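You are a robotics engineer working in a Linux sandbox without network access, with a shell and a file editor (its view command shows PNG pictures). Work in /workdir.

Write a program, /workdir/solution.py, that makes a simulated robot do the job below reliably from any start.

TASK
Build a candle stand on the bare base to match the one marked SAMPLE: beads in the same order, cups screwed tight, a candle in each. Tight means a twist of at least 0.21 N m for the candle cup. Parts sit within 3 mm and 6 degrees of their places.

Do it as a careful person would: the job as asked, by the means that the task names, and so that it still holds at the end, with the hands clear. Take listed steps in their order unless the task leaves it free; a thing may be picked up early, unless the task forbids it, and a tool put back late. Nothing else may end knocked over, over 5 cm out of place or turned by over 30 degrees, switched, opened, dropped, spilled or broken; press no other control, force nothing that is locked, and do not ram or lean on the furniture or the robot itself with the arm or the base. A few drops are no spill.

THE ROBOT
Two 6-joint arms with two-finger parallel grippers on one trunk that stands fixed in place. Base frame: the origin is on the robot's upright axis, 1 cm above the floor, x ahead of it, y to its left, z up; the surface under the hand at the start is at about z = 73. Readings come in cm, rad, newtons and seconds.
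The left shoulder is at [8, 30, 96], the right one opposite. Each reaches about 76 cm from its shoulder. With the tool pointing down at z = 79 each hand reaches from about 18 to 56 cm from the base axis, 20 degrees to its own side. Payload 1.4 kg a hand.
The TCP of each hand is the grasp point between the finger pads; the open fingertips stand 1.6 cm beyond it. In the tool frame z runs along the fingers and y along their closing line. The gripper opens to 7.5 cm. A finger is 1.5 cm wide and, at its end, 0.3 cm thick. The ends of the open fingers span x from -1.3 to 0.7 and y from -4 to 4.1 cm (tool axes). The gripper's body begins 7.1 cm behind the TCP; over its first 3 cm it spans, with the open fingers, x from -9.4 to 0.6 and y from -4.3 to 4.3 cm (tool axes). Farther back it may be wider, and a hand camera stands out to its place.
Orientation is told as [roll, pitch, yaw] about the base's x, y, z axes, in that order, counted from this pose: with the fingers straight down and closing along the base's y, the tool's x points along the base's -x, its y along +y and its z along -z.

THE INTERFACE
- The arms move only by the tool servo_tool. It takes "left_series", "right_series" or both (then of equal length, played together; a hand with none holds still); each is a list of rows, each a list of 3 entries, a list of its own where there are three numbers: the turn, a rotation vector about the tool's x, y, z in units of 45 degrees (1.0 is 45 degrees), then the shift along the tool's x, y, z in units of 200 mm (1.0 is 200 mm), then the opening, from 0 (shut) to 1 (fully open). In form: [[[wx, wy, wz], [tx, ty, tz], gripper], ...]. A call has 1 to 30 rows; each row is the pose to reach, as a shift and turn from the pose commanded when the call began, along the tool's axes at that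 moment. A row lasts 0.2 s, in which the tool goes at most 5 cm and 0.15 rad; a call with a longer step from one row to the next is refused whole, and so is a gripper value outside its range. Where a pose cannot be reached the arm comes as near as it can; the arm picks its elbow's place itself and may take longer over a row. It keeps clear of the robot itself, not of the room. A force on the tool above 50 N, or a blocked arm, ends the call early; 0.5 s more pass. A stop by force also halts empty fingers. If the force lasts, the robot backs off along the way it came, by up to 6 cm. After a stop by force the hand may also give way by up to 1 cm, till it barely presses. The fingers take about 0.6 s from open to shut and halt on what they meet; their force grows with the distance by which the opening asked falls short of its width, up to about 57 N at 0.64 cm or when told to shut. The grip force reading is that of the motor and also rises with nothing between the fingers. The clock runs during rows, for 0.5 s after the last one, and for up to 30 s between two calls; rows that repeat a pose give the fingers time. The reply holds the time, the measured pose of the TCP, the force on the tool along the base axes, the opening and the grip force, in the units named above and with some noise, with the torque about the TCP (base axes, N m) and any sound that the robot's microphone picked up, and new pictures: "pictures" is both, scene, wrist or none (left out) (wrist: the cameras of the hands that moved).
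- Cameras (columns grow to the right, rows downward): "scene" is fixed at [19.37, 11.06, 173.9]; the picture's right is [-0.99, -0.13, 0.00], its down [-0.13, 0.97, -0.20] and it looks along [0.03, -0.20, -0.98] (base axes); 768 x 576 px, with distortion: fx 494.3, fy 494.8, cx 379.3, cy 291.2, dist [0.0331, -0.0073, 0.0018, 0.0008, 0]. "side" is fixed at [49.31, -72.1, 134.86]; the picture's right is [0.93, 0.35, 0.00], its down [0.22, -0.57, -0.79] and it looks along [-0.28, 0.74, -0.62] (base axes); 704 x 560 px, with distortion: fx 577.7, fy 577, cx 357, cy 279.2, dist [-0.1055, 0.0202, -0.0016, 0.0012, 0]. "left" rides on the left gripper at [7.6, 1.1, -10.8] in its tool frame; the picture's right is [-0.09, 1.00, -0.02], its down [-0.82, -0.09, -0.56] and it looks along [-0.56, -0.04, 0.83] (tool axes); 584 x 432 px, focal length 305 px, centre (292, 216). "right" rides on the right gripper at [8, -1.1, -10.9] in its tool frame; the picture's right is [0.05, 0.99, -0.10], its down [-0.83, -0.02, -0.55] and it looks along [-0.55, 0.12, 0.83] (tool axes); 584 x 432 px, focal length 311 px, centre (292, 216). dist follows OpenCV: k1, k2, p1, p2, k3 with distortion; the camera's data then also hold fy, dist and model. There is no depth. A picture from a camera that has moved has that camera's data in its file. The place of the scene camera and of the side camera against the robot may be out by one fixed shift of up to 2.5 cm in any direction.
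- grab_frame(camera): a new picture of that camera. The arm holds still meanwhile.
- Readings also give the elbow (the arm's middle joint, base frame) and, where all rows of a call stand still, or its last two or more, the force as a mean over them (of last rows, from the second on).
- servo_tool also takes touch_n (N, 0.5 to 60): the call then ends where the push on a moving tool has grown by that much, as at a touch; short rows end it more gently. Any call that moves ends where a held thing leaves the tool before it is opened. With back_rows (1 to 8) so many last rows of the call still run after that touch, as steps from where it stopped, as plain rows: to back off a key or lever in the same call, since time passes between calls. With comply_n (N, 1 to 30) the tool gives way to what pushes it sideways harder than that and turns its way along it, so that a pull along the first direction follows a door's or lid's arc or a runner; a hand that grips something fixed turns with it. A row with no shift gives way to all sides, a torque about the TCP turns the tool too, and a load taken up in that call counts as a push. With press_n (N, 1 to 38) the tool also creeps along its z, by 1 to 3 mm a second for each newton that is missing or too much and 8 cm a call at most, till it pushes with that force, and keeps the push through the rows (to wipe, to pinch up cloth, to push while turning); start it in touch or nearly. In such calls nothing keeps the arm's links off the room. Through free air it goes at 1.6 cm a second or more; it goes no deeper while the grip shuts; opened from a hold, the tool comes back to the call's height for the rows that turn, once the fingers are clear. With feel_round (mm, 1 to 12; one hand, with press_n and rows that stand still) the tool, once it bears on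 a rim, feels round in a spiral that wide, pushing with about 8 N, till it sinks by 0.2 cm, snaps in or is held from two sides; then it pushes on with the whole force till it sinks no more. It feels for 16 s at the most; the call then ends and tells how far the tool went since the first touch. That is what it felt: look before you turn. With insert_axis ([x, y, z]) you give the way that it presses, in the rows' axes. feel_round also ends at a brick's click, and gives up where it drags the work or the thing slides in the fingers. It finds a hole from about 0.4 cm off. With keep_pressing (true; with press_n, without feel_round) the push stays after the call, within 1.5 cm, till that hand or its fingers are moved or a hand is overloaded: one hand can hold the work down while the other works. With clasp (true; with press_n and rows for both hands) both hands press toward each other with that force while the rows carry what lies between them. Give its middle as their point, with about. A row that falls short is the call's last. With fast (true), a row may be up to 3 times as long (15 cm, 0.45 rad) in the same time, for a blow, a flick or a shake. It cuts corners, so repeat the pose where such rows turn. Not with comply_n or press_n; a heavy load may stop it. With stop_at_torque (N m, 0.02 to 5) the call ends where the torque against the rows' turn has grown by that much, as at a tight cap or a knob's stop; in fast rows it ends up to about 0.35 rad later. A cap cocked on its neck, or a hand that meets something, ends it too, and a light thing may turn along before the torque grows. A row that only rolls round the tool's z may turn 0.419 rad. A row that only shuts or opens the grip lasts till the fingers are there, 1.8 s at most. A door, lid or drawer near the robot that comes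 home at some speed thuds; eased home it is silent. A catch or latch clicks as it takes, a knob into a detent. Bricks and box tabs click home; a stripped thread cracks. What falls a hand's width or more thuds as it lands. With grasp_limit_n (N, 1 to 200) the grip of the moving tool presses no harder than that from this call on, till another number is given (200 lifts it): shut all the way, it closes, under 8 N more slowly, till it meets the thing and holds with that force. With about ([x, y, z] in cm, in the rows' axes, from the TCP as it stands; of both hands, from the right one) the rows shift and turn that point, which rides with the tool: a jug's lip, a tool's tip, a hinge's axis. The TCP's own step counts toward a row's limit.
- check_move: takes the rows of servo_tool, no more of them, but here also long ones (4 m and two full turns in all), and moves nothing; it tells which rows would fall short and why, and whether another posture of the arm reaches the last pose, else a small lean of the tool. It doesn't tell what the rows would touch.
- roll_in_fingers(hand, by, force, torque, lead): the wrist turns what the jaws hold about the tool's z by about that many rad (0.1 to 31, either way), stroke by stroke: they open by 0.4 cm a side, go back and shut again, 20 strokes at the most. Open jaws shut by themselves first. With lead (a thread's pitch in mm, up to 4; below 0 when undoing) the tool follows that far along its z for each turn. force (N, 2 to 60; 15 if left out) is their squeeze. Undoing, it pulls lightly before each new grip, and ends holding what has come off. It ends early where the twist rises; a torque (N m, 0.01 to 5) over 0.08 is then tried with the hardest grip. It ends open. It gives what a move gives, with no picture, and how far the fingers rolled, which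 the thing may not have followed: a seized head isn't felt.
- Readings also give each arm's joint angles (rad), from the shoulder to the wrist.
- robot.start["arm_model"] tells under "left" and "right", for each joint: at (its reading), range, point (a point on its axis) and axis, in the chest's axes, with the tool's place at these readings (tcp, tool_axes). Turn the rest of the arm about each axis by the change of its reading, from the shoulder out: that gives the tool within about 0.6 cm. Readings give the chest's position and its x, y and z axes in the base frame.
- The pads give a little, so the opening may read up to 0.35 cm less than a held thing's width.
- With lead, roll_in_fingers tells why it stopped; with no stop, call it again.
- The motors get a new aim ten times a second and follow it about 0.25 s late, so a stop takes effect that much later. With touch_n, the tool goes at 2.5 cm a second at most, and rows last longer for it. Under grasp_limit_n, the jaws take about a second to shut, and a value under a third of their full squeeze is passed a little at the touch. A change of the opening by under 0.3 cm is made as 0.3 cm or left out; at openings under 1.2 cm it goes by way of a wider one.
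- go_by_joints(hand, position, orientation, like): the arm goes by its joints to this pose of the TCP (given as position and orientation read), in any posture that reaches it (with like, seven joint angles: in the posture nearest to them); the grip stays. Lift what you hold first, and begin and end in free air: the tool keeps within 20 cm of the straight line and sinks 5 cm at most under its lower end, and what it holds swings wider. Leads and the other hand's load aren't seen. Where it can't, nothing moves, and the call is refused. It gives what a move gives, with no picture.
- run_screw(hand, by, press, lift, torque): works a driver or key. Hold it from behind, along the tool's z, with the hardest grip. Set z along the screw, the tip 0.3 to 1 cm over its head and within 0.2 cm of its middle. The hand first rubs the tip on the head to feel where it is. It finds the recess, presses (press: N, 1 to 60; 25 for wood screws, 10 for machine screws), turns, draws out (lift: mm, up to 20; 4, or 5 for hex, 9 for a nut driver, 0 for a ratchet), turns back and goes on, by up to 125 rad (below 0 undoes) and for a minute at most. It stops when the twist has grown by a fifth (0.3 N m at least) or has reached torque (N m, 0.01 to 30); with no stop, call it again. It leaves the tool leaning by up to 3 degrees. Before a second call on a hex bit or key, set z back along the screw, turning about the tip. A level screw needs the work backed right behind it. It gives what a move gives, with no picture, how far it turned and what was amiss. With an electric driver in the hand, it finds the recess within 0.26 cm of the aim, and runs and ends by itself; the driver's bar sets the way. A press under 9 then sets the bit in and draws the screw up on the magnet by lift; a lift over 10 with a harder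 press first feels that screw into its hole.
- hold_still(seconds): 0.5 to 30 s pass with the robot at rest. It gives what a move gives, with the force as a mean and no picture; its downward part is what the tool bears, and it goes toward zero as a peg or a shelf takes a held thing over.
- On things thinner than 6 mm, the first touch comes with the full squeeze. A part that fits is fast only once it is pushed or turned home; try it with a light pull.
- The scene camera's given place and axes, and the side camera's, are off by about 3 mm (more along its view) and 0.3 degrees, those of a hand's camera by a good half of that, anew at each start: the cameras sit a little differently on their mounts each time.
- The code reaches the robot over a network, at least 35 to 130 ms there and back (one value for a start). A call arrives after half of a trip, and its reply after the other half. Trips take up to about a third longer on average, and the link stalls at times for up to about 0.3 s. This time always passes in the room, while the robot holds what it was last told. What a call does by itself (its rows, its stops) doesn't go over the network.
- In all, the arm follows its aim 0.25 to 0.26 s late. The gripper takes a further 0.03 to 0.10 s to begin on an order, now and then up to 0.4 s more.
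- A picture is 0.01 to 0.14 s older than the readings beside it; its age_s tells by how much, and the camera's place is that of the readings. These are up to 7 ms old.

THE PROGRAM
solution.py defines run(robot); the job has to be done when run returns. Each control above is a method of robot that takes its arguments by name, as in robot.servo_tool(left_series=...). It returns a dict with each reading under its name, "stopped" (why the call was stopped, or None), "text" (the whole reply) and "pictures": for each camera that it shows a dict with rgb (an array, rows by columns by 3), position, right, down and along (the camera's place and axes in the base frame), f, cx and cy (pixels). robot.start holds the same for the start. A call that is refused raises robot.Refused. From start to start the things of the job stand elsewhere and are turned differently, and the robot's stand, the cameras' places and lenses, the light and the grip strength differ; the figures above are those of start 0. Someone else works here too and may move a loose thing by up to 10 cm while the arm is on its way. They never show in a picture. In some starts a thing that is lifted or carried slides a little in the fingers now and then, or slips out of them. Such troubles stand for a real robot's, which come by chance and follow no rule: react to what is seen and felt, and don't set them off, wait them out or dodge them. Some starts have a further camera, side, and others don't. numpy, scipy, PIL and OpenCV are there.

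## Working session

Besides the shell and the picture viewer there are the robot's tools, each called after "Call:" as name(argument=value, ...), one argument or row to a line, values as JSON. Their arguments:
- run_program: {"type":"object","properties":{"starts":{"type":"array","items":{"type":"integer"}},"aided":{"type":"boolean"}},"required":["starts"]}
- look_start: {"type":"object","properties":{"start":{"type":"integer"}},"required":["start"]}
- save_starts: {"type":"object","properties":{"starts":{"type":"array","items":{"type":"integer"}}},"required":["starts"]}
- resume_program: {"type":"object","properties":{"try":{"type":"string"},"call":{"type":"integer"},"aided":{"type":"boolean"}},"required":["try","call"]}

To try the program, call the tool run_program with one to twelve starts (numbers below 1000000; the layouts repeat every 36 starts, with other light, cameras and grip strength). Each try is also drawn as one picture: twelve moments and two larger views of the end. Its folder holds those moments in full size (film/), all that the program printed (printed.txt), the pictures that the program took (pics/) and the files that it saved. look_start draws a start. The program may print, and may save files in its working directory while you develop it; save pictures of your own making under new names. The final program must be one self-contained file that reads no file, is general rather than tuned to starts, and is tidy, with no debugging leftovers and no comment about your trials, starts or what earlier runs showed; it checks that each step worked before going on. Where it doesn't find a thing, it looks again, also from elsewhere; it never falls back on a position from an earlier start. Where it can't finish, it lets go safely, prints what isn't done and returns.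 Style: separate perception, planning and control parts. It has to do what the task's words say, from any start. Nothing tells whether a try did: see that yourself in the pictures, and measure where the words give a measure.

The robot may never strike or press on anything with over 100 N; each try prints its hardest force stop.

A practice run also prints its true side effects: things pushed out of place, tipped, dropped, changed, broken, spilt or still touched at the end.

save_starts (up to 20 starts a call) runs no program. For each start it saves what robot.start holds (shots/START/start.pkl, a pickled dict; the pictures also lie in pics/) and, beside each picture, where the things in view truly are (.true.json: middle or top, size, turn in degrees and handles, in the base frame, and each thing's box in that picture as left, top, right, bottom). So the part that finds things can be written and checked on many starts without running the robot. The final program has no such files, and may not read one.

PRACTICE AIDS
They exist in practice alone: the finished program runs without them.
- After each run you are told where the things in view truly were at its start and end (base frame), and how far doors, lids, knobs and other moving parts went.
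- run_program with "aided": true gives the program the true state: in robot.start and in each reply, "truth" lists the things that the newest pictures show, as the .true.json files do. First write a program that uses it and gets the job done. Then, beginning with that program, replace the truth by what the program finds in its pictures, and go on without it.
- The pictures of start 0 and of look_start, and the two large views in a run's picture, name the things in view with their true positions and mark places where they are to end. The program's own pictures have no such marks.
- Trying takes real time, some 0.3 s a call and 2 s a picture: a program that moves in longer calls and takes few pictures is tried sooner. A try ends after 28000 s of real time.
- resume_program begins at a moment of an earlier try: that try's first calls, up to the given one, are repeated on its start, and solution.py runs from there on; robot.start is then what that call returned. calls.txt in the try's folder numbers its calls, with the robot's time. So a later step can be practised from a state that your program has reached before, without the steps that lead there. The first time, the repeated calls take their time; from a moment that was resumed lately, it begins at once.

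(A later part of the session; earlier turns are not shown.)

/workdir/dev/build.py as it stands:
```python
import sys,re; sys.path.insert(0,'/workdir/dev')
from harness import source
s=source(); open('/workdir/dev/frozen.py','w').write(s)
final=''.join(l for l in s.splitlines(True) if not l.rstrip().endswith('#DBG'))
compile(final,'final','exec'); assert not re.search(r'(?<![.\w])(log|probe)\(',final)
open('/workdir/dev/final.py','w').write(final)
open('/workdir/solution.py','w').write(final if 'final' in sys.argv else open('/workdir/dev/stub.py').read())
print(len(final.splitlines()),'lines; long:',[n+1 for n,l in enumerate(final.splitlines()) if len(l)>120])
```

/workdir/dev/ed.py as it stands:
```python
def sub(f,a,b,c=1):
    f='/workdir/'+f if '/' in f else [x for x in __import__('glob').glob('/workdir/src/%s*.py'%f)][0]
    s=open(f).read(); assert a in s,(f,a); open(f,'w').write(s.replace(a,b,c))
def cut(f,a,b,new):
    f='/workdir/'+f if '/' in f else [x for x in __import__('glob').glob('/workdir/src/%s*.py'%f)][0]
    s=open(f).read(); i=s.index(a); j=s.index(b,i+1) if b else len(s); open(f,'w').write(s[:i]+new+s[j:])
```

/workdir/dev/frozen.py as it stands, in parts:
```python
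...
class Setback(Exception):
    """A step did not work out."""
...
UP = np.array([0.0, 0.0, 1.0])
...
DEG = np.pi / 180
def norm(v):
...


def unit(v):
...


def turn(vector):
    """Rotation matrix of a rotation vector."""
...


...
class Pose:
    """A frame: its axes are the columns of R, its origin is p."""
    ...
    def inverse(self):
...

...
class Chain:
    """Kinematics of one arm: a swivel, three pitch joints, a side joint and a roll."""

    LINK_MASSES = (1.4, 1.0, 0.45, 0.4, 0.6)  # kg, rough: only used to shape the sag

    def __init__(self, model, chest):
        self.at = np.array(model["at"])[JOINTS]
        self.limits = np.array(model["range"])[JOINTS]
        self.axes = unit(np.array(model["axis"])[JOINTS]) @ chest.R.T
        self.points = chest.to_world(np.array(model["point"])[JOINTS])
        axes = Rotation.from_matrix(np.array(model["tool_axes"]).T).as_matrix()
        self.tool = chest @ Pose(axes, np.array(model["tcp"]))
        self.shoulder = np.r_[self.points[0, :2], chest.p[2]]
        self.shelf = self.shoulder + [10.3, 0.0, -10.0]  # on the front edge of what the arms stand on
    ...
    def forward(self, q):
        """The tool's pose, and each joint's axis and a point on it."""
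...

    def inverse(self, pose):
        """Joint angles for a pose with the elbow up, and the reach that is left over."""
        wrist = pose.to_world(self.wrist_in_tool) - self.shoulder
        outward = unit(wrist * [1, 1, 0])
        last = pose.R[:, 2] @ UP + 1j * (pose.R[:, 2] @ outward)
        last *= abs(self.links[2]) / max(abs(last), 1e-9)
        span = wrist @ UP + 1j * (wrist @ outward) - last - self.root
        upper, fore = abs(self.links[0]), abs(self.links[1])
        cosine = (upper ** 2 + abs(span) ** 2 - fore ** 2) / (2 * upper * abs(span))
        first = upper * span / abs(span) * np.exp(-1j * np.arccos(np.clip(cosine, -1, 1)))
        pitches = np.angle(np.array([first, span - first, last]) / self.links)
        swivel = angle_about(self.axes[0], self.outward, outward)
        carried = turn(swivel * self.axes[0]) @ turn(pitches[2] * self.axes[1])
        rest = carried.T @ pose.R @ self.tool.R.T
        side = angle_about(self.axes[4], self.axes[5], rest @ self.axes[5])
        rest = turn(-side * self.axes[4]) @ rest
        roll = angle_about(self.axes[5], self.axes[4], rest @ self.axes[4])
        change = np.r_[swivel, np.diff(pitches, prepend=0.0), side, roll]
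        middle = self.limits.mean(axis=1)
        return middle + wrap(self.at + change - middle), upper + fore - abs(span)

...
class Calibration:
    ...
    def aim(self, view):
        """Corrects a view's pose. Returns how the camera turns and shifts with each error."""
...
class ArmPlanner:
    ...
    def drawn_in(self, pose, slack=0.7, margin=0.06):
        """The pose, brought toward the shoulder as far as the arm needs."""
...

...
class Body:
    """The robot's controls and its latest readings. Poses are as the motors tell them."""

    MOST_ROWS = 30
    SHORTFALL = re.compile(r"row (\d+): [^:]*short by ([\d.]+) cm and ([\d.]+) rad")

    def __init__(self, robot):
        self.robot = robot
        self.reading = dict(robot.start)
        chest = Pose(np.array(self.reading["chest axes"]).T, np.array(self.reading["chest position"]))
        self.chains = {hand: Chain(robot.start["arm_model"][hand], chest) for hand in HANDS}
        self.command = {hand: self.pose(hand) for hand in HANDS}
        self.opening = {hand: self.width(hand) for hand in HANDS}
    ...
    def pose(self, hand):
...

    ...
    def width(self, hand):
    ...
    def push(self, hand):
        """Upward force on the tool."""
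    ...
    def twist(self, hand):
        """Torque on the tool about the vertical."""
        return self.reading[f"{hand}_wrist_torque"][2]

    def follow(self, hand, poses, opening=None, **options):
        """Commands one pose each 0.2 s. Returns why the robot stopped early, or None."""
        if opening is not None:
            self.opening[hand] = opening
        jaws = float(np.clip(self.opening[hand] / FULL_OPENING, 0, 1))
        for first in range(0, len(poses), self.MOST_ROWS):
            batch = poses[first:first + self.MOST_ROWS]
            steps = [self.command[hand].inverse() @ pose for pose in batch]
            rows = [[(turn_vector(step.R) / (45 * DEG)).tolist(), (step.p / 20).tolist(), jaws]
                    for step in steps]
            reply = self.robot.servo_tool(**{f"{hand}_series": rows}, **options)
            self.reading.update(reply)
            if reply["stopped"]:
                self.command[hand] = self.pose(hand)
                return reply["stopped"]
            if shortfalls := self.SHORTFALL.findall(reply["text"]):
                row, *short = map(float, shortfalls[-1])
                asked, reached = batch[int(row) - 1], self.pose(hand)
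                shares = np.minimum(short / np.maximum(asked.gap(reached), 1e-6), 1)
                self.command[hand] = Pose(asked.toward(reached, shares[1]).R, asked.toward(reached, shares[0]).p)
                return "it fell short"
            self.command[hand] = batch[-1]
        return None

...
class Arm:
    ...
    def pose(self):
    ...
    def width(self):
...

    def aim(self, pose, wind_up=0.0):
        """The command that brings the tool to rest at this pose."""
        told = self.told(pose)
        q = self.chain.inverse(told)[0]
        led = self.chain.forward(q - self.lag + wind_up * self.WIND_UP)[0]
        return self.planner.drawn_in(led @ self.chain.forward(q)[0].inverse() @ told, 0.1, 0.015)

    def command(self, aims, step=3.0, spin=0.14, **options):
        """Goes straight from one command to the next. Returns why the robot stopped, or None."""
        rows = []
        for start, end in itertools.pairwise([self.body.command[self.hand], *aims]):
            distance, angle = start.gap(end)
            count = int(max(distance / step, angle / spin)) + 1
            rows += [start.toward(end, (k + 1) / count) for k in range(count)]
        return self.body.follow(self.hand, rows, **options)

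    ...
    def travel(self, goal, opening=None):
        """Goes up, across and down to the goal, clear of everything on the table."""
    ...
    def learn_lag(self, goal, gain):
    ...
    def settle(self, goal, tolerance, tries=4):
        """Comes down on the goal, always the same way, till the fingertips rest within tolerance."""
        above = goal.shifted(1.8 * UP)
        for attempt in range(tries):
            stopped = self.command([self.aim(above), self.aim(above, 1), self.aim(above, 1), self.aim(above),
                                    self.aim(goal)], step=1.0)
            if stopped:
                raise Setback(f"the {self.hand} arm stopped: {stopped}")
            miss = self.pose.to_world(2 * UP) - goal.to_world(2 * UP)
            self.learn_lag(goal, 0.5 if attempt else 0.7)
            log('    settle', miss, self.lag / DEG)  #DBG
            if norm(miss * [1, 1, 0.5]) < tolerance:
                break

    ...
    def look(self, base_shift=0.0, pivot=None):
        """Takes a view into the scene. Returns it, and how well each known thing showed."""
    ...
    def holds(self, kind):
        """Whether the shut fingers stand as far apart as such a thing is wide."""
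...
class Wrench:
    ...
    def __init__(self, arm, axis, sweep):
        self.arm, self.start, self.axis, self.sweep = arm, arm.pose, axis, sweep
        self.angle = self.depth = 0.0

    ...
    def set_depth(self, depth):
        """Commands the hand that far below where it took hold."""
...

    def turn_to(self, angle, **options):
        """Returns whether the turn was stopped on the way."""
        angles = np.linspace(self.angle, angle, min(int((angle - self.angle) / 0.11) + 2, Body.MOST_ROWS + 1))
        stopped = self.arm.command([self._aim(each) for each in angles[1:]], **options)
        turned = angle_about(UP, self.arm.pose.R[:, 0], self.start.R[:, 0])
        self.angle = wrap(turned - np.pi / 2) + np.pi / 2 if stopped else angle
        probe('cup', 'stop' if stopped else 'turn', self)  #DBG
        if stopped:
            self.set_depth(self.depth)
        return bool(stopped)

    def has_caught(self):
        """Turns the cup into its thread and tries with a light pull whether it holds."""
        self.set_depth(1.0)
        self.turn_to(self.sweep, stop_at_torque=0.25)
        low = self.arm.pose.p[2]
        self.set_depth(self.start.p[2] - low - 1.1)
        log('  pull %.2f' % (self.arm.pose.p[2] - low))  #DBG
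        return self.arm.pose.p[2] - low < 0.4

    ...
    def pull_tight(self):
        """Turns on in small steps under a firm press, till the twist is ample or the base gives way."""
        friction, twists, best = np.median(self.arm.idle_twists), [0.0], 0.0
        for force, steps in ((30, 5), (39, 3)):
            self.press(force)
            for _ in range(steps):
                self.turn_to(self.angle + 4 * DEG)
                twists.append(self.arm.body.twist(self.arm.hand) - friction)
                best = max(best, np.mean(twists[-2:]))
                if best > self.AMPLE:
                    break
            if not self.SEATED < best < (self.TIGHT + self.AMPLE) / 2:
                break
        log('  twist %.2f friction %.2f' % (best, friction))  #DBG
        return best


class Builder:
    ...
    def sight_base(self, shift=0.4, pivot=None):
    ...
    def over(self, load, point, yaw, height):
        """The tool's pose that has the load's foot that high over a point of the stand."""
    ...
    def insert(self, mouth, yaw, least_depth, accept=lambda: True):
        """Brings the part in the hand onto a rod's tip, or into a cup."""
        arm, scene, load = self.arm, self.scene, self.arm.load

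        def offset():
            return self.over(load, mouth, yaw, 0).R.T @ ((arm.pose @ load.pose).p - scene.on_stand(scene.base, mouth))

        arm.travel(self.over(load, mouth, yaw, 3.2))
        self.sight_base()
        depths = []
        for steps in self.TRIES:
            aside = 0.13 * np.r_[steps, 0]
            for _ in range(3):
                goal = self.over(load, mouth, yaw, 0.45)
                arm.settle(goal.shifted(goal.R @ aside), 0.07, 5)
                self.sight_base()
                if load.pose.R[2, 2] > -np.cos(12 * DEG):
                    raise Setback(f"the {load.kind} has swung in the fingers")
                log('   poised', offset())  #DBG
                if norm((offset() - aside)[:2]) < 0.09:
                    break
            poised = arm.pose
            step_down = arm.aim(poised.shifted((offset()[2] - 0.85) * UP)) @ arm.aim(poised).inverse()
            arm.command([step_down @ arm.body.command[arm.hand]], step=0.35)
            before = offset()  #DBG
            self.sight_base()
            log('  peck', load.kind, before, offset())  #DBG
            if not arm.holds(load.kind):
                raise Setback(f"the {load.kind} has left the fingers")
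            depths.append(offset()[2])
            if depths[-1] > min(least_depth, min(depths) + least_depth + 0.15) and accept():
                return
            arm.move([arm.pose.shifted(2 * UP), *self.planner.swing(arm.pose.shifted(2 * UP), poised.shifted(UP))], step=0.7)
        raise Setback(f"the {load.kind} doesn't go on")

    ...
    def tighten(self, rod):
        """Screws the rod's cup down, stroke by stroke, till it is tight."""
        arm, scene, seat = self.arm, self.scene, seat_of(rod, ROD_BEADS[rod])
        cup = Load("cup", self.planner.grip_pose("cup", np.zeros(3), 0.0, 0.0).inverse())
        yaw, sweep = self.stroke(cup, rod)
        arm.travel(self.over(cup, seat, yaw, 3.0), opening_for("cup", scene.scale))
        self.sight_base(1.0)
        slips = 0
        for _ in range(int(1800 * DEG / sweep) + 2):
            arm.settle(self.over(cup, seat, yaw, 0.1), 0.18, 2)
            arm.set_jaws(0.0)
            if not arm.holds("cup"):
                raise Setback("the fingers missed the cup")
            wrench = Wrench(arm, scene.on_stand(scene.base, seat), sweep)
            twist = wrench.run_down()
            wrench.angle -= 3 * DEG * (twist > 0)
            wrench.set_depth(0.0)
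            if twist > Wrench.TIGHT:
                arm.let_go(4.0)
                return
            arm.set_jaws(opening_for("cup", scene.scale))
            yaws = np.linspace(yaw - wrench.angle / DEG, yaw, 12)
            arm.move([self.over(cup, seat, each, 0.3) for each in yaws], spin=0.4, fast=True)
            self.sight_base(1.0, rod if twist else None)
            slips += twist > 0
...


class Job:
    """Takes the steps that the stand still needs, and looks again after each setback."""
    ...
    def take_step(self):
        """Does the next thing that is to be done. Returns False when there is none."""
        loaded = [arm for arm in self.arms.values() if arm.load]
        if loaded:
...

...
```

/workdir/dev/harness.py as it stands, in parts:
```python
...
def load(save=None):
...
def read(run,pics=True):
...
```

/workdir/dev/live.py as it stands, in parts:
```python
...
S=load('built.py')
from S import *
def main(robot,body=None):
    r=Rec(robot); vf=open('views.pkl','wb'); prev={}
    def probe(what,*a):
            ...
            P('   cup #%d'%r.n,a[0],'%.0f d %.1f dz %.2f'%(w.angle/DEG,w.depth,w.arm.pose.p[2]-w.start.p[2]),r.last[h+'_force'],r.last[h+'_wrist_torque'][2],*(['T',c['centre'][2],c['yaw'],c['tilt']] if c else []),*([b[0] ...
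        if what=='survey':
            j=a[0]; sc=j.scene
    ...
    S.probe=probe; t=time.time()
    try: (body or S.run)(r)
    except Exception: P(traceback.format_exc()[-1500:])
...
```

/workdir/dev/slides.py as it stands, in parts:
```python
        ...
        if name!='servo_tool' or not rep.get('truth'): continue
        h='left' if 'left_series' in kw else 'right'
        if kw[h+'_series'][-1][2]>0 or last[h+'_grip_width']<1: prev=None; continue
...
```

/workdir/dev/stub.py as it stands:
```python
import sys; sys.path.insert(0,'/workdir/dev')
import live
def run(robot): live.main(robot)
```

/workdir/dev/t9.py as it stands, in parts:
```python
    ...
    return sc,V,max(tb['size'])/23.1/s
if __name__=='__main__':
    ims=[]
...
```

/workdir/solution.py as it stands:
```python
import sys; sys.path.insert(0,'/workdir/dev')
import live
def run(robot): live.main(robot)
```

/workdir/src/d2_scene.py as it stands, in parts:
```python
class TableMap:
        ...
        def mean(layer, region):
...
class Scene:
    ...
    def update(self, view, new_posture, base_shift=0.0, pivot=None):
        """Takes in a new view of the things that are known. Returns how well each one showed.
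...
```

View /workdir/view/a.png

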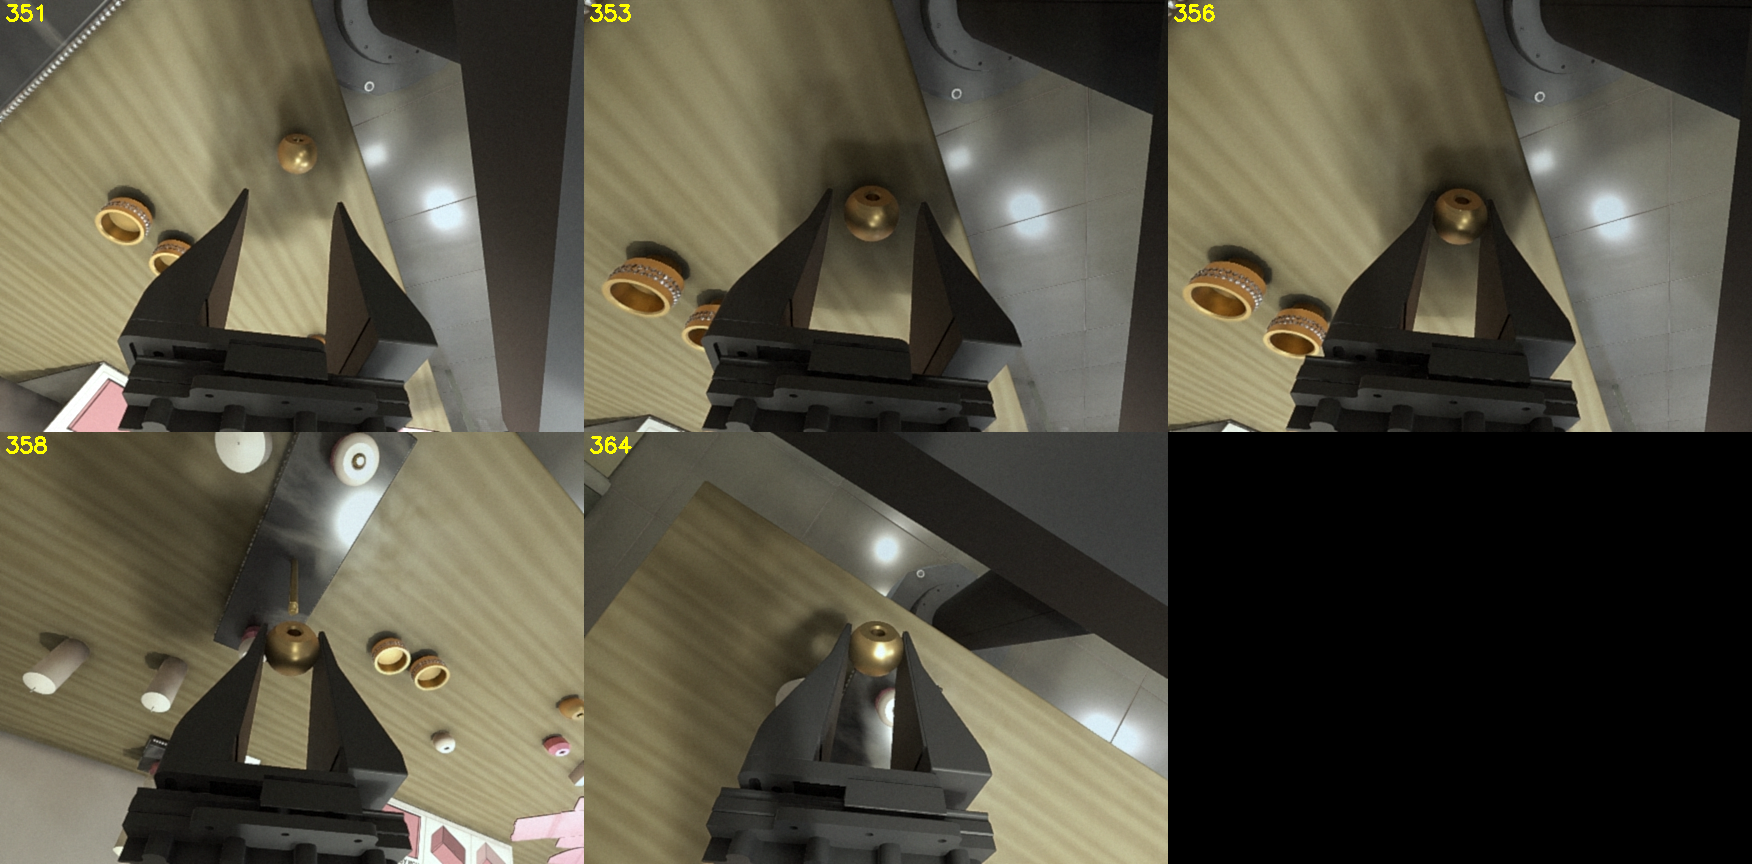

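```bash
cd /workdir && for d in runs/01[78]_* runs/020_*; do echo -n "$(basename $d): "; awk '/^ADD|^FETCH|^BASE/{k=($1=="ADD")?$3:$2; if($1=="BASE")k="base"} /SETBACK.*left the tool/{printf "OUT:%s ",k} /SLID|SWUNG/{printf "%s:%s ",$1,k}' $d/out.txt; echo; done; grep -A70 -m1 "ADD 0 cup" runs/020_start77/out.txt | grep "cup #\|twist" | cut -c1-150 | head -5; grep -B14 "twist" runs/020_start77/out.txt | grep "cup #\|twist" | cut -c4-150
```

```text
017_start41: SLID:crystal 
017_start48: SLID:crystal 
017_start73: SLID:pearl SLID:cup 
017_start74: SLID:candle SLID:candle SLID:candle SLID:candle 
017_start75: 
017_start78: 
018_start101: 
018_start109: SLID:pearl 
018_start111: SLID:crystal 
018_start114: SLID:metal SLID:metal SLID:cup SLID:cup 
018_start77: OUT:metal 
018_start79: 
018_start81: SLID:candle 
018_start82: 
018_start84: SLID:candle 
018_start85: 
018_start86: SLID:candle 
018_start93: SLID:cup SLID:candle SLID:candle SLID:candle SLID:candle SLID:candle SLID:candle SLID:candle 
020_start101: 
020_start152: SWUNG:crystal SLID:candle 
020_start154: OUT:metal OUT:metal SWUNG:metal 
020_start155: SLID:pearl SLID:candle 
020_start77: OUT:base OUT:metal OUT:metal 
020_start93: 
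   cup #620 turn 190 d 1.0 dz -0.13 [7.9, -1.9, 3.2] 0.07 T 80.5 -169.0 0 [42.3, 31.0] -30.0 0
   cup #632 press 0 d 4.0 dz -0.21 [0.4, 1.4, 16.9] 0.06 T 80.5 -169.0 0 [42.2, 31.0] -30.0 0
   cup #633 turn 190 d 4.0 dz -0.36 [-1.2, -1.5, 15.6] 0.06 T 80.5 2.0 0 [42.5, 31.1] -30.0 0
   cup #641 press 0 d 3.7 dz -0.21 [1.3, 0.6, 17.4] 0.05 T 80.5 2.0 0 [42.6, 31.1] -30.0 0
   cup #642 turn 190 d 3.7 dz -0.26 [4.6, -2.4, 16.3] 0.08 T 80.4 173.0 0 [42.6, 31.1] -29.0 0
cup #660 press 0 d 3.9 dz -0.19 [5.1, 0.9, 16.2] 0.01 T 80.4 -18.0 0 [42.7, 31.1] -29.0 0
cup #661 stop 150 d 3.9 dz -0.15 [-1.6, 1.3, -0.1] -0.01 T 80.3 -168.0 0 [43.4, 32.0] -34.0 0
cup #664 press 150 d 7.6 dz -0.56 [-8.6, 0.1, 28.0] -0.13 T 80.3 -168.0 0 [43.4, 32.0] -34.0 0
cup #665 turn 154 d 7.6 dz -0.56 [-6.2, -0.5, 27.3] 0.28 T 80.3 -169.0 0 [43.7, 32.2] -36.0 0
cup #666 turn 158 d 7.6 dz -0.62 [-6.8, -1.7, 27.5] 0.35 T 80.3 -173.0 0 [44.3, 32.7] -39.0 0
cup #667 turn 162 d 7.6 dz -0.63 [-0.5, -1.7, 27.6] 0.29 T 80.3 -177.0 0 [45.0, 33.2] -43.0 0
cup #668 turn 166 d 7.6 dz -0.68 [0.0, -1.9, 27.7] 0.3 T 80.3 179.0 0 [45.3, 33.3] -44.0 0
cup #669 turn 170 d 7.6 dz -0.69 [0.4, -2.0, 28.1] 0.37 T 80.3 175.0 0 [46.1, 33.8] -48.0 0
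cup #671 press 170 d 10.6 dz -1.38 [-7.0, -1.9, 36.7] 0.2 T 80.3 175.0 0 [46.1, 33.9] -49.0 0
cup #672 turn 174 d 10.6 dz -1.51 [-2.8, -1.7, 33.4] 0.07 T 80.3 169.0 0 [48.5, 34.7] -54.0 0
cup #673 turn 178 d 10.6 dz -1.59 [-2.0, -2.1, 32.6] 0.17 T 80.3 165.0 0 [50.1, 35.3] -58.0 0
cup #674 turn 182 d 10.6 dz -1.61 [-4.9, -2.3, 31.8] 0.29 T 80.3 161.0 0 [50.9, 35.6] -62.0 0
wist 0.24 friction 0.09
cup #682 press 0 d 4.0 dz -0.22 [0.6, 1.8, 17.0] 0.01 T 80.3 162.0 0 [47.1, 34.8] -61.0 0
cup #683 stop 4 d 4.0 dz -0.03 [7.6, 0.3, 2.1] -0.09 T 80.3 159.0 0 [47.8, 34.6] -64.0 0
cup #686 press 4 d 7.8 dz -0.47 [-7.4, 0.3, 27.9] 0.0 T 80.3 159.0 0 [47.8, 34.6] -64.0 0
cup #687 turn 8 d 7.8 dz -0.47 [-5.0, 1.7, 27.7] 0.26 T 80.3 158.0 0 [48.1, 34.7] -65.0 0
cup #688 turn 12 d 7.8 dz -0.48 [-4.4, 0.4, 27.0] 0.43 T 80.3 155.0 0 [48.6, 34.7] -67.0 0
cup #689 turn 16 d 7.8 dz -0.52 [-7.2, 1.2, 26.4] 0.47 T 80.3 152.0 0 [49.1, 34.7] -70.0 0
wist 0.36 friction 0.09
cup #774 stop 127 d 3.8 dz -0.06 [-0.3, -0.1, -1.3] -0.1 T 80.3 5.0 0 [49.2, 35.2] -72.0 0
cup #784 press 0 d 3.7 dz -0.21 [-3.1, -0.8, 16.6] 0.06 T 80.3 4.0 0 [49.5, 35.4] -73.0 0
cup #785 stop 6 d 3.7 dz 0.04 [6.2, 2.6, 1.6] -0.13 T 80.3 -2.0 0 [49.5, 34.9] -78.0 0
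cup #788 press 6 d 7.3 dz -0.44 [-4.2, -0.2, 28.8] -0.06 T 80.3 -1.0 0 [49.6, 34.9] -78.0 0
cup #789 turn 10 d 7.3 dz -0.44 [-3.0, -0.6, 28.4] 0.21 T 80.3 -2.0 0 [49.8, 34.8] -79.0 0
cup #790 turn 14 d 7.3 dz -0.44 [-3.8, 0.4, 26.2] 0.22 T 80.3 -4.0 0 [49.8, 34.8] -79.0 0
cup #791 turn 18 d 7.3 dz -0.43 [-2.6, 0.7, 26.9] 0.42 T 80.3 -6.0 0 [49.8, 34.8] -79.0 0
cup #792 turn 22 d 7.3 dz -0.44 [-3.6, -0.7, 26.6] 0.37 T 80.3 -8.0 0 [49.8, 34.8] -79.0 0
cup #793 turn 26 d 7.3 dz -0.42 [-1.6, 0.1, 26.6] 0.33 T 80.3 -10.0 0 [49.7, 34.7] -80.0 0
wist 0.31 friction 0.08
cup #848 press 0 d 3.4 dz -0.17 [5.6, 2.3, 15.7] 0.06 T 84.5 -158.0 0 [49.1, 35.1] -81.0 0
cup #849 turn 200 d 3.4 dz -0.25 [-2.0, -0.6, 14.4] 0.07 T 84.4 1.0 0 [49.1, 35.1] -81.0 0
cup #858 press 0 d 3.9 dz -0.19 [2.9, 2.0, 16.9] -0.02 T 84.4 1.0 0 [49.1, 35.1] -81.0 0
cup #859 stop 101 d 3.9 dz -0.07 [1.5, -0.4, -0.3] -0.1 T 84.4 -100.0 0 [49.1, 35.0] -81.0 0
cup #862 press 101 d 7.7 dz -0.54 [0.7, -0.5, 28.0] -0.02 T 84.4 -100.0 0 [49.1, 35.0] -81.0 0
cup #863 turn 105 d 7.7 dz -0.45 [1.3, -0.5, 27.3] 0.36 T 84.4 -102.0 0 [49.1, 35.0] -81.0 0
cup #864 turn 109 d 7.7 dz -0.44 [-3.1, -1.2, 26.7] 0.36 T 84.4 -106.0 0 [49.1, 35.0] -81.0 0
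cup #865 turn 113 d 7.7 dz -0.45 [-3.5, -1.9, 26.0] 0.41 T 84.4 -109.0 0 [49.2, 35.0] -81.0 0
cup #866 turn 117 d 7.7 dz -0.46 [-3.7, -1.1, 25.8] 0.49 T 84.4 -112.0 0 [49.2, 35.0] -81.0 0
wist 0.38 friction 0.08
```

```bash
cd /workdir && cat > dev/t47.py <<'EOF'
from off import *
def replay(run):
    L=read(run)
    class R: start=L[0][2]
    b=Body(R)
    for n,(name,kw,rep) in enumerate(L):
        if name!='servo_tool' or 'refused' in rep: continue
        h='left' if 'left_series' in kw else 'right'; row=kw[h+'_series'][-1]; b.reading.update(rep)
        if rep['stopped'] or 'short by' in rep['text']: b.command[h]=b.pose(h); continue
        b.command[h]=b.command[h]@Pose(turn(np.array(row[0])*45*DEG),np.array(row[1])*20)
        yield n,h,b,kw,rep
if __name__=='__main__':
  for r in sys.argv[1:]:
    D=[]
    for n,h,b,kw,rep in replay('runs/'+r):
        if 3.3<b.width(h)<4 and kw[h+'_series'][-1][2]==0:
            ch=b.chains[h]; q=ch.inverse(b.pose(h))[0]; dq=ch.inverse(b.command[h])[0]-q
            tool,ax,pt=ch.forward(q); F=np.array(rep[h+'_force']); M=np.array(rep[h+'_wrist_torque'])
            tau=np.sum(ax*(np.cross((tool.p-pt)/100,F)+M),1); out=unit((tool.p-ch.shoulder)*[1,1,0]); side=np.cross(UP,out)
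            D.append(np.r_[dq,tau,F@out,F@side,F[2],M@out,M@side])
    D=np.array(D); print(r,len(D),h)
    for j in range(6):
        c=np.polyfit(D[:,j],D[:,6+j],1); print('  j%d k %.1f Nm/rad off %.2f res %.2f range %.2f'%(j,-c[0],c[1],np.std(np.polyval(c,D[:,j])-D[:,6+j]),np.ptp(D[:,6+j])),end=';')
    P=D[D[:,14]>24]; print('\n  pressed: F out/side/up, M out/side',P[:,12:].mean(0),P[:,12:].std(0))
EOF
python3 dev/t47.py 020_start77 020_start93 020_start101 020_start152 020_start155 018_start82
```

```text
020_start77 148 right
  j0 k 47.1 Nm/rad off -0.03 res 0.40 range 2.56;  j1 k 80.7 Nm/rad off 0.26 res 1.14 range 16.29;  j2 k 62.5 Nm/rad off -1.18 res 1.38 range 9.87;  j3 k 7.5 Nm/rad off 0.04 res 0.92 range 5.34;  j4 k 10.9 Nm/rad off -0.17 res 0.17 range 2.60;  j5 k 6.8 Nm/rad off 0.02 res 0.15 range 0.93;
  pressed: F out/side/up, M out/side [-3.3  -0.6  28.12 -0.15  0.75] [2.69 1.24 2.78 0.29 0.47]
020_start93 166 right
  j0 k 54.1 Nm/rad off -0.08 res 0.42 range 2.72;  j1 k 82.9 Nm/rad off -0.21 res 0.82 range 14.79;  j2 k 80.0 Nm/rad off 0.06 res 1.03 range 10.03;  j3 k 6.2 Nm/rad off 0.06 res 0.71 range 4.12;  j4 k 7.9 Nm/rad off -0.08 res 0.18 range 0.93;  j5 k 6.8 Nm/rad off -0.03 res 0.14 range 1.08;
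  pressed: F out/side/up, M out/side [-2.87  0.58 29.23  0.02  0.1 ] [2.74 2.16 1.81 0.25 0.3 ]
020_start101 142 right
  j0 k 71.4 Nm/rad off -0.06 res 0.45 range 3.29;  j1 k 70.5 Nm/rad off -0.22 res 1.57 range 14.91;  j2 k 38.4 Nm/rad off -1.42 res 1.58 range 9.10;  j3 k 8.7 Nm/rad off -0.04 res 1.04 range 6.81;  j4 k 9.7 Nm/rad off -0.13 res 0.15 range 1.35;  j5 k 5.4 Nm/rad off -0.03 res 0.16 range 1.14;
  pressed: F out/side/up, M out/side [-7.05  2.4  27.68  0.23  0.25] [2.67 0.71 1.88 0.13 0.23]
020_start152 161 right
  j0 k 62.5 Nm/rad off -0.08 res 0.31 range 2.13;  j1 k 82.6 Nm/rad off -0.07 res 0.90 range 13.71;  j2 k 78.1 Nm/rad off -0.55 res 1.11 range 9.06;  j3 k 6.9 Nm/rad off 0.11 res 0.79 range 4.25;  j4 k 5.5 Nm/rad off -0.08 res 0.14 range 0.71;  j5 k 5.1 Nm/rad off 0.02 res 0.13 range 0.84;
  pressed: F out/side/up, M out/side [-2.38  0.04 27.72  0.54  0.76] [2.55 0.83 1.23 0.12 0.28]
020_start155 108 right
  j0 k 36.9 Nm/rad off 0.02 res 0.34 range 1.87;  j1 k 85.8 Nm/rad off -0.03 res 0.95 range 14.91;  j2 k 78.7 Nm/rad off 0.01 res 1.24 range 9.59;  j3 k 4.7 Nm/rad off 0.22 res 0.88 range 4.14;  j4 k 6.8 Nm/rad off -0.07 res 0.17 range 0.83;  j5 k 7.1 Nm/rad off -0.01 res 0.16 range 0.94;
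  pressed: F out/side/up, M out/side [-0.91 -0.54 28.56 -0.13  0.07] [2.34 0.69 1.87 0.18 0.19]
018_start82 153 right
  j0 k 59.9 Nm/rad off 0.12 res 0.35 range 3.28;  j1 k 76.2 Nm/rad off -0.16 res 0.77 range 13.49;  j2 k 79.6 Nm/rad off -0.08 res 1.04 range 9.65;  j3 k 8.9 Nm/rad off 0.01 res 0.67 range 4.10;  j4 k 10.7 Nm/rad off 0.01 res 0.16 range 1.19;  j5 k 6.2 Nm/rad off 0.03 res 0.13 range 1.10;
  pressed: F out/side/up, M out/side [-3.02  2.05 29.61  0.05  0.5 ] [2.39 1.55 3.46 0.23 0.61]
```

```bash
cd /workdir && ls dev; grep -l "resum\|Replay" dev/*.py; cat runs/016_start41/solution.py; head -5 runs/016_start41/calls.txt; ls runs/020_start77; du -sh runs; df -h /workdir | tail -1
```

```text
__pycache__
build.py
cal0.py
ed.py
final.py
fr0.py
frozen.py
harness.py
lib0.py
lib1.py
live.py
mont.py
moves.py
off.py
ov.py
ov0.py
pecks.py
plan_view.py
pm.py
pm2.py
pnp0.py
prof.py
sb.py
slides.py
stub.py
summ.py
t1.py
t10.py
t11.py
t12.py
t13.py
t14.py
t15.py
t16.py
t17.py
t18.py
t19.py
t2.py
t20.py
t21.py
t22.py
t23.py
t24.py
t25.py
t26.py
t27.py
t3.py
t30.py
t31.py
t32.py
t33.py
t4.py
t40.py
t41.py
t42.py
t43.py
t44.py
t45.py
t46.py
t47.py
t5.py
t6.py
t7.py
t8.py
t9.py
import sys; sys.path.insert(0,'/workdir/dev')
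import live
from live import *
def body(r):
    h='left'; r.start={**r.start,'pictures':{k:r.grab_frame(camera=k)['pictures'][k] for k in('right','left')}}; b=Body(r)
    def T():
        T=r.last['truth']; c=min([t for t in T if 'cup' in t['name']],key=lambda t:norm(b.pose(h).p-t['centre'])); s=[t for t in T if 'bare' in t['name']][0]
        return c['yaw'],s['yaw'],s['centre'][:2],s['tilt']
    def rel(deg,dz,n=1,**k):
        rep=r.servo_tool(**{h+'_series':[[[0,0,deg/45*(i+1)/n],[0,0,dz/20*(i+1)/n],0] for i in range(n)]},**k); b.reading.update(rep); return rep
    b.picture(h); rel(0,-1.5,2); y0=T()[1]
    for i in range(20):
        rel(10,0,2)
        if abs(T()[1]-y0)>=3: break
    P('seat after',i*10+10,T(),b.twist(h))
    for dz in (0,2,2,1.5):
        rel(0,dz,3); y0=T()[1]; out=[]
        for i in range(7):
            rel(3,0); out.append((b.twist(h),int(wrap(T()[0]-T()[1],360)),int(T()[1])))
            if abs(T()[1]-y0)>=4: break
        P(b.reading[h+'_force'],b.pose(h).p,T()[2:],out)
def run(robot): live.main(robot,body)
1 1.6 s servo_tool
2 4.8 s servo_tool
3 6.1 s servo_tool
4 6.2 s grab_frame
5 7.6 s servo_tool
built.py
calls.txt
film
film.png
out.txt
pics
printed.txt
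rec.pkl
solution.py
views.pkl
3.2G	runs
/dev/vda        252G  6.0G   76G   8% /
```

```bash
cd /workdir && cat > /tmp/e.py <<'EOF'
import sys; sys.path.insert(0,'/workdir/dev')
from ed import *
sub('a_','''# kg, rough: only used to shape the sag
''','''# kg, rough: only used to shape the sag
    STIFFNESS = np.array([80.0, 80.0, 80.0, 10.0, 10.0, 10.0])  # N m for each radian off the command
''')
sub('a_','''    def inverse(self, pose):
        """Joint angles for''','''    def give(self, q):
        """How far the joints' commands must lead them for the tool to press straight down with 1 N."""
        tool, axes, points = self.forward(q)
        return np.sum(axes * np.cross(UP, tool.p - points), axis=1) / 100 / self.STIFFNESS

    def inverse(self, pose):
        """Joint angles for''')
cut('g_','    def aim(self, pose','    def command(','''    def aim(self, pose, wind_up=0.0, press=0.0):
        """The command that brings the tool to rest at this pose, or presses it down there (N)."""
        told = self.told(pose)
        q = self.chain.inverse(told)[0]
        led = q - self.lag + wind_up * self.WIND_UP
        if press:
            led = np.clip(led + press * self.chain.give(q), *(self.chain.limits + [0.03, -0.03]).T)
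        return self.planner.drawn_in(self.chain.forward(led)[0] @ self.chain.forward(q)[0].inverse() @ told, 0.1, 0.015)

''')
sub('g_','''            self.learn_lag(goal, 0.5 if attempt else 0.7)
''','''            if norm(miss) > 3.5:
                raise Setback(f"the {self.hand} hand doesn't get to its place")
            self.learn_lag(goal, 0.5 if attempt else 0.7)
''')
cut('g_','        self.angle = self.depth = 0.0','    def turn_to(','''        self.angle = self.depth = self.force = 0.0

    def _aim(self, angle):
        swing = turn(-angle * UP)
        return self.arm.aim(Pose(swing, self.axis - swing @ self.axis - self.depth * UP) @ self.start, press=self.force)

    def bear_down(self, force, depth=0.0):
        """Commands that force, with the hand that far below where it took hold."""
        self.force, self.depth = force, depth
        self.arm.command([self._aim(self.angle)], step=1.2, spin=0.06)

    def press(self, force):
        for _ in range(4):
            missing = force - self.arm.body.push(self.arm.hand)
            if abs(missing) < 2.5:
                break
            self.bear_down(np.clip(self.force + missing, 0, force + 12))
        probe('cup', 'press', self)  #DBG

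''')
sub('g_','''            self.set_depth(self.depth)
''','''            self.bear_down(self.force, self.depth)
''')
sub('g_','self.set_depth(1.0)','self.bear_down(0.0, 1.0)')
sub('g_','self.set_depth(self.start.p[2] - low - 1.1)','self.bear_down(0.0, self.start.p[2] - low - 1.1)')
sub('g_','wrench.set_depth(0.0)','wrench.bear_down(0.0)')
cut('g_','''        friction, twists, best = np.median''','''        log('  twist''','''        friction, twists, best = np.median(self.arm.idle_twists), [0.0], 0.0
        self.press(36)
        for count in range(7):
            self.turn_to(self.angle + 3.5 * DEG)
            twists.append(self.arm.body.twist(self.arm.hand) - friction)
            best = max(best, np.mean(twists[-2:]))
            if best > self.AMPLE or (count > 2 and best < self.SEATED):
                break
''')
sub('g_','''        arm.travel(self.over(load, mouth, yaw, 3.2))
        self.sight_base()
''','''        def look():
            self.sight_base()
            if not arm.holds(load.kind):
                raise Setback(f"the {load.kind} has left the fingers")
            if load.pose.R[2, 2] > -np.cos(12 * DEG):
                raise Setback(f"the {load.kind} has swung in the fingers")

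        arm.travel(self.over(load, mouth, yaw, 3.2))
        look()
''')
sub('g_','''                self.sight_base()
                if load.pose.R[2, 2] > -np.cos(12 * DEG):
                    raise Setback(f"the {load.kind} has swung in the fingers")
''','''                look()
''')
sub('g_','''            self.sight_base()
            log('  peck', load.kind, before, offset())  #DBG
            if not arm.holds(load.kind):
                raise Setback(f"the {load.kind} has left the fingers")
''','''            look()
            log('  peck', load.kind, before, offset())  #DBG
''')
sub('h_','''        loaded = [arm for''','''        probe('step', self)  #DBG
        loaded = [arm for''')
sub('dev/live.py',"        if what=='survey':","""        if what=='step':
            j=a[0]; j.body.robot=None; rd=j.body.reading; j.body.reading={k:v for k,v in rd.items() if k!='pictures'}
            pickle.dump(j,open('ck%d.pkl'%r.n,'wb')); j.body.robot=r; P('step #%d'%r.n)
        if what=='survey':""")
sub('dev/live.py',"def main(robot,body=None):","""View.__getstate__=lambda s:{k:v for k,v in s.__dict__.items() if k not in('rgb','clear')}
def job_for(r):
    '''a fresh job, or the checkpoint named in /workdir/dev/resume.txt'''
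    if not r.start['t']: return Job(r)
    run,n=open('/workdir/dev/resume.txt').read().split(); j=pickle.load(open('/workdir/runs/%s/ck%s.pkl'%(run,n),'rb')); j.body.robot=r; r.n=int(n)
    j.survey=lambda:j.__dict__.pop('survey')
    return j
def main(robot,body=None):""")
sub('dev/live.py',"(body or S.run)(r)","(body or (lambda r:job_for(r).run()))(r)")
EOF
python3 /tmp/e.py && python3 dev/build.py && cat > solution.py <<'EOF'
import sys; sys.path.insert(0,'/workdir/dev')
import live
from live import *
old=Job.steps_left
Job.steps_left=lambda s:[x for x in sorted(old(s),key=lambda x:x[0]) if x[0]!=1 and x[1]!='candle']
def run(robot): live.main(robot)
EOF
```

```text
2099 lines; long: [1055, 1102, 1285, 1656, 1845, 1863]
```

Call:
run_program(
  starts=[77,154],
  aided=true,
)

```text
start 77: the program ran to its end; ended at 769 s after 427 calls; force stops 0; side effects: none; picture: runs/021_start77/film.png
truly, at the start (base frame, cm): bare stand base middle [61.9, 1.3, 78.6], turned -75.0 degrees; crystal bead middle [59.6, 20.6, 74.4], turned -150.0 degrees; pearl bead middle [35.0, -8.3, 74.4], turned -19.0 degrees; wax candle middle [39.9, -14.5, 76.5], turned 5.0 degrees; metal bead middle [35.2, 25.2, 74.4], turned 180.0 degrees; pearl bead middle [55.9, 36.8, 74.4], turned -34.0 degrees; crystal bead middle [50.1, -19.2, 74.4], turned 153.0 degrees; metal bead middle [39.6, -29.8, 74.4], turned -78.0 degrees; wax candle middle [67.7, -12.2, 76.5], turned -97.0 degrees; crystal bead middle [47.5, -13.7, 74.4], turned -11.0 degrees; pearl bead middle [33.0, 18.8, 74.4], turned 152.0 degrees; wax candle middle [42.9, -0.3, 76.5], turned 33.0 degrees; candle cup middle [34.1, 6.6, 74.6], turned -102.0 degrees; candle cup middle [47.1, 20.4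, 74.6], turned -102.0 degrees; candle cup middle [43.9, 14.7, 74.6], turned -1.0 degrees; earring box middle [43.3, 50.4, 74.2], turned -46.0 degrees
truly, at the end (base frame, cm): bare stand base middle [41.3, 32.5, 78.6], turned -25.0 degrees; crystal bead middle [48.6, 29.1, 76.0], turned 39.0 degrees; pearl bead middle [33.9, 35.9, 78.1], turned 90.0 degrees; wax candle middle [39.9, -14.5, 76.5], turned 5.0 degrees; metal bead middle [35.2, 25.2, 74.4], turned 180.0 degrees; pearl bead middle [55.9, 36.8, 74.4], turned -34.0 degrees; crystal bead middle [50.1, -19.2, 74.4], turned 153.0 degrees; metal bead middle [39.6, -29.8, 74.4], turned -78.0 degrees; wax candle middle [67.7, -12.2, 76.5], turned -97.0 degrees; crystal bead middle [33.8, 35.8, 76.0], turned -60.0 degrees; pearl bead middle [48.6, 29.1, 78.1], turned 171.0 degrees; wax candle middle [42.9, -0.3, 76.5], turned 33.0 degrees; candle cup middle [48.7, 29.0, 80.3], turned -159.0 degrees; candle cup middle [47.1, 20.4, 74.6], turned -102.0 degrees; candle cup middle [33.8, 35.9, 80.3], turned -10.0 degrees; earring box middle [43.3, 50.4, 74.2], turned -46.0 degrees
Looking again: a crystal is not where it was.
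Done: the stand matches the sample.

start 154: the program ran to its end; ended at 1092 s after 667 calls; force stops 0; side effects: none; picture: runs/021_start154/film.png
truly, at the start (base frame, cm): bare stand base middle [37.5, -16.3, 79.2], turned -173.0 degrees; crystal bead middle [40.4, 11.7, 74.7], turned -154.0 degrees; pearl bead middle [50.6, -30.9, 74.7], turned 65.0 degrees; wax candle middle [60.6, -32.4, 77.0], turned -43.0 degrees; metal bead middle [48.8, -1.7, 74.7], turned -96.0 degrees; pearl bead middle [48.8, 15.8, 74.7], turned -163.0 degrees; crystal bead middle [40.5, 29.9, 74.7], turned 62.0 degrees; metal bead middle [34.9, 24.0, 74.7], turned -145.0 degrees; wax candle middle [56.9, -21.6, 77.0], turned -54.0 degrees; crystal bead middle [31.6, 10.8, 74.7], turned 97.0 degrees; pearl bead middle [25.8, 21.4, 74.7], turned -154.0 degrees; wax candle middle [32.2, -23.8, 77.0], turned 150.0 degrees; candle cup middle [40.4, 3.3, 75.0], turned -123.0 degrees; candle cup middle [61.7, -12.4, 75.0], turned -180.0 degrees; candle cup middle [41.0, -2.1, 75.0], turned -61.0 degrees; earring box middle [40.7, 41.7, 74.5], turned -146.0 degrees
truly, at the end (base frame, cm): bare stand base middle [37.2, -15.5, 79.2], turned 174.0 degrees; crystal bead middle [45.7, -16.3, 76.5], turned 147.0 degrees; pearl bead middle [28.7, -14.6, 78.6], turned -173.0 degrees; wax candle middle [60.6, -32.4, 77.0], turned -43.0 degrees; metal bead middle [48.8, -1.7, 74.7], turned -96.0 degrees; pearl bead middle [48.8, 15.8, 74.7], turned -163.0 degrees; crystal bead middle [40.5, 29.9, 74.7], turned 62.0 degrees; metal bead middle [34.9, 24.0, 74.7], turned -145.0 degrees; wax candle middle [56.9, -21.6, 77.0], turned -54.0 degrees; crystal bead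 middle [28.6, -14.6, 76.5], turned 116.0 degrees; pearl bead middle [45.7, -16.3, 78.6], turned 115.0 degrees; wax candle middle [32.2, -24.4, 77.0], turned 157.0 degrees; candle cup middle [45.8, -16.3, 81.0], turned 43.0 degrees; candle cup middle [61.7, -12.4, 75.0], turned -180.0 degrees; candle cup middle [28.6, -14.6, 81.0], turned 53.0 degrees; earring box middle [40.7, 41.7, 74.5], turned -146.0 degrees
truly, parts that move: pink mailer front wall turns from 90 (shut) to 0 (open) degrees: 0 at the start, 0 to 0 on the way, 0 at the end; pink mailer right front ear turns from 90 (shut) to 0 (open) degrees: -0 at the start, -0 to -0 on the way, -0 at the end
Looking again: the base is not where it was.
Looking again: the right arm stopped: it fell short.
Looking again: the pearl is not where it was.
Done: the stand matches the sample.
```

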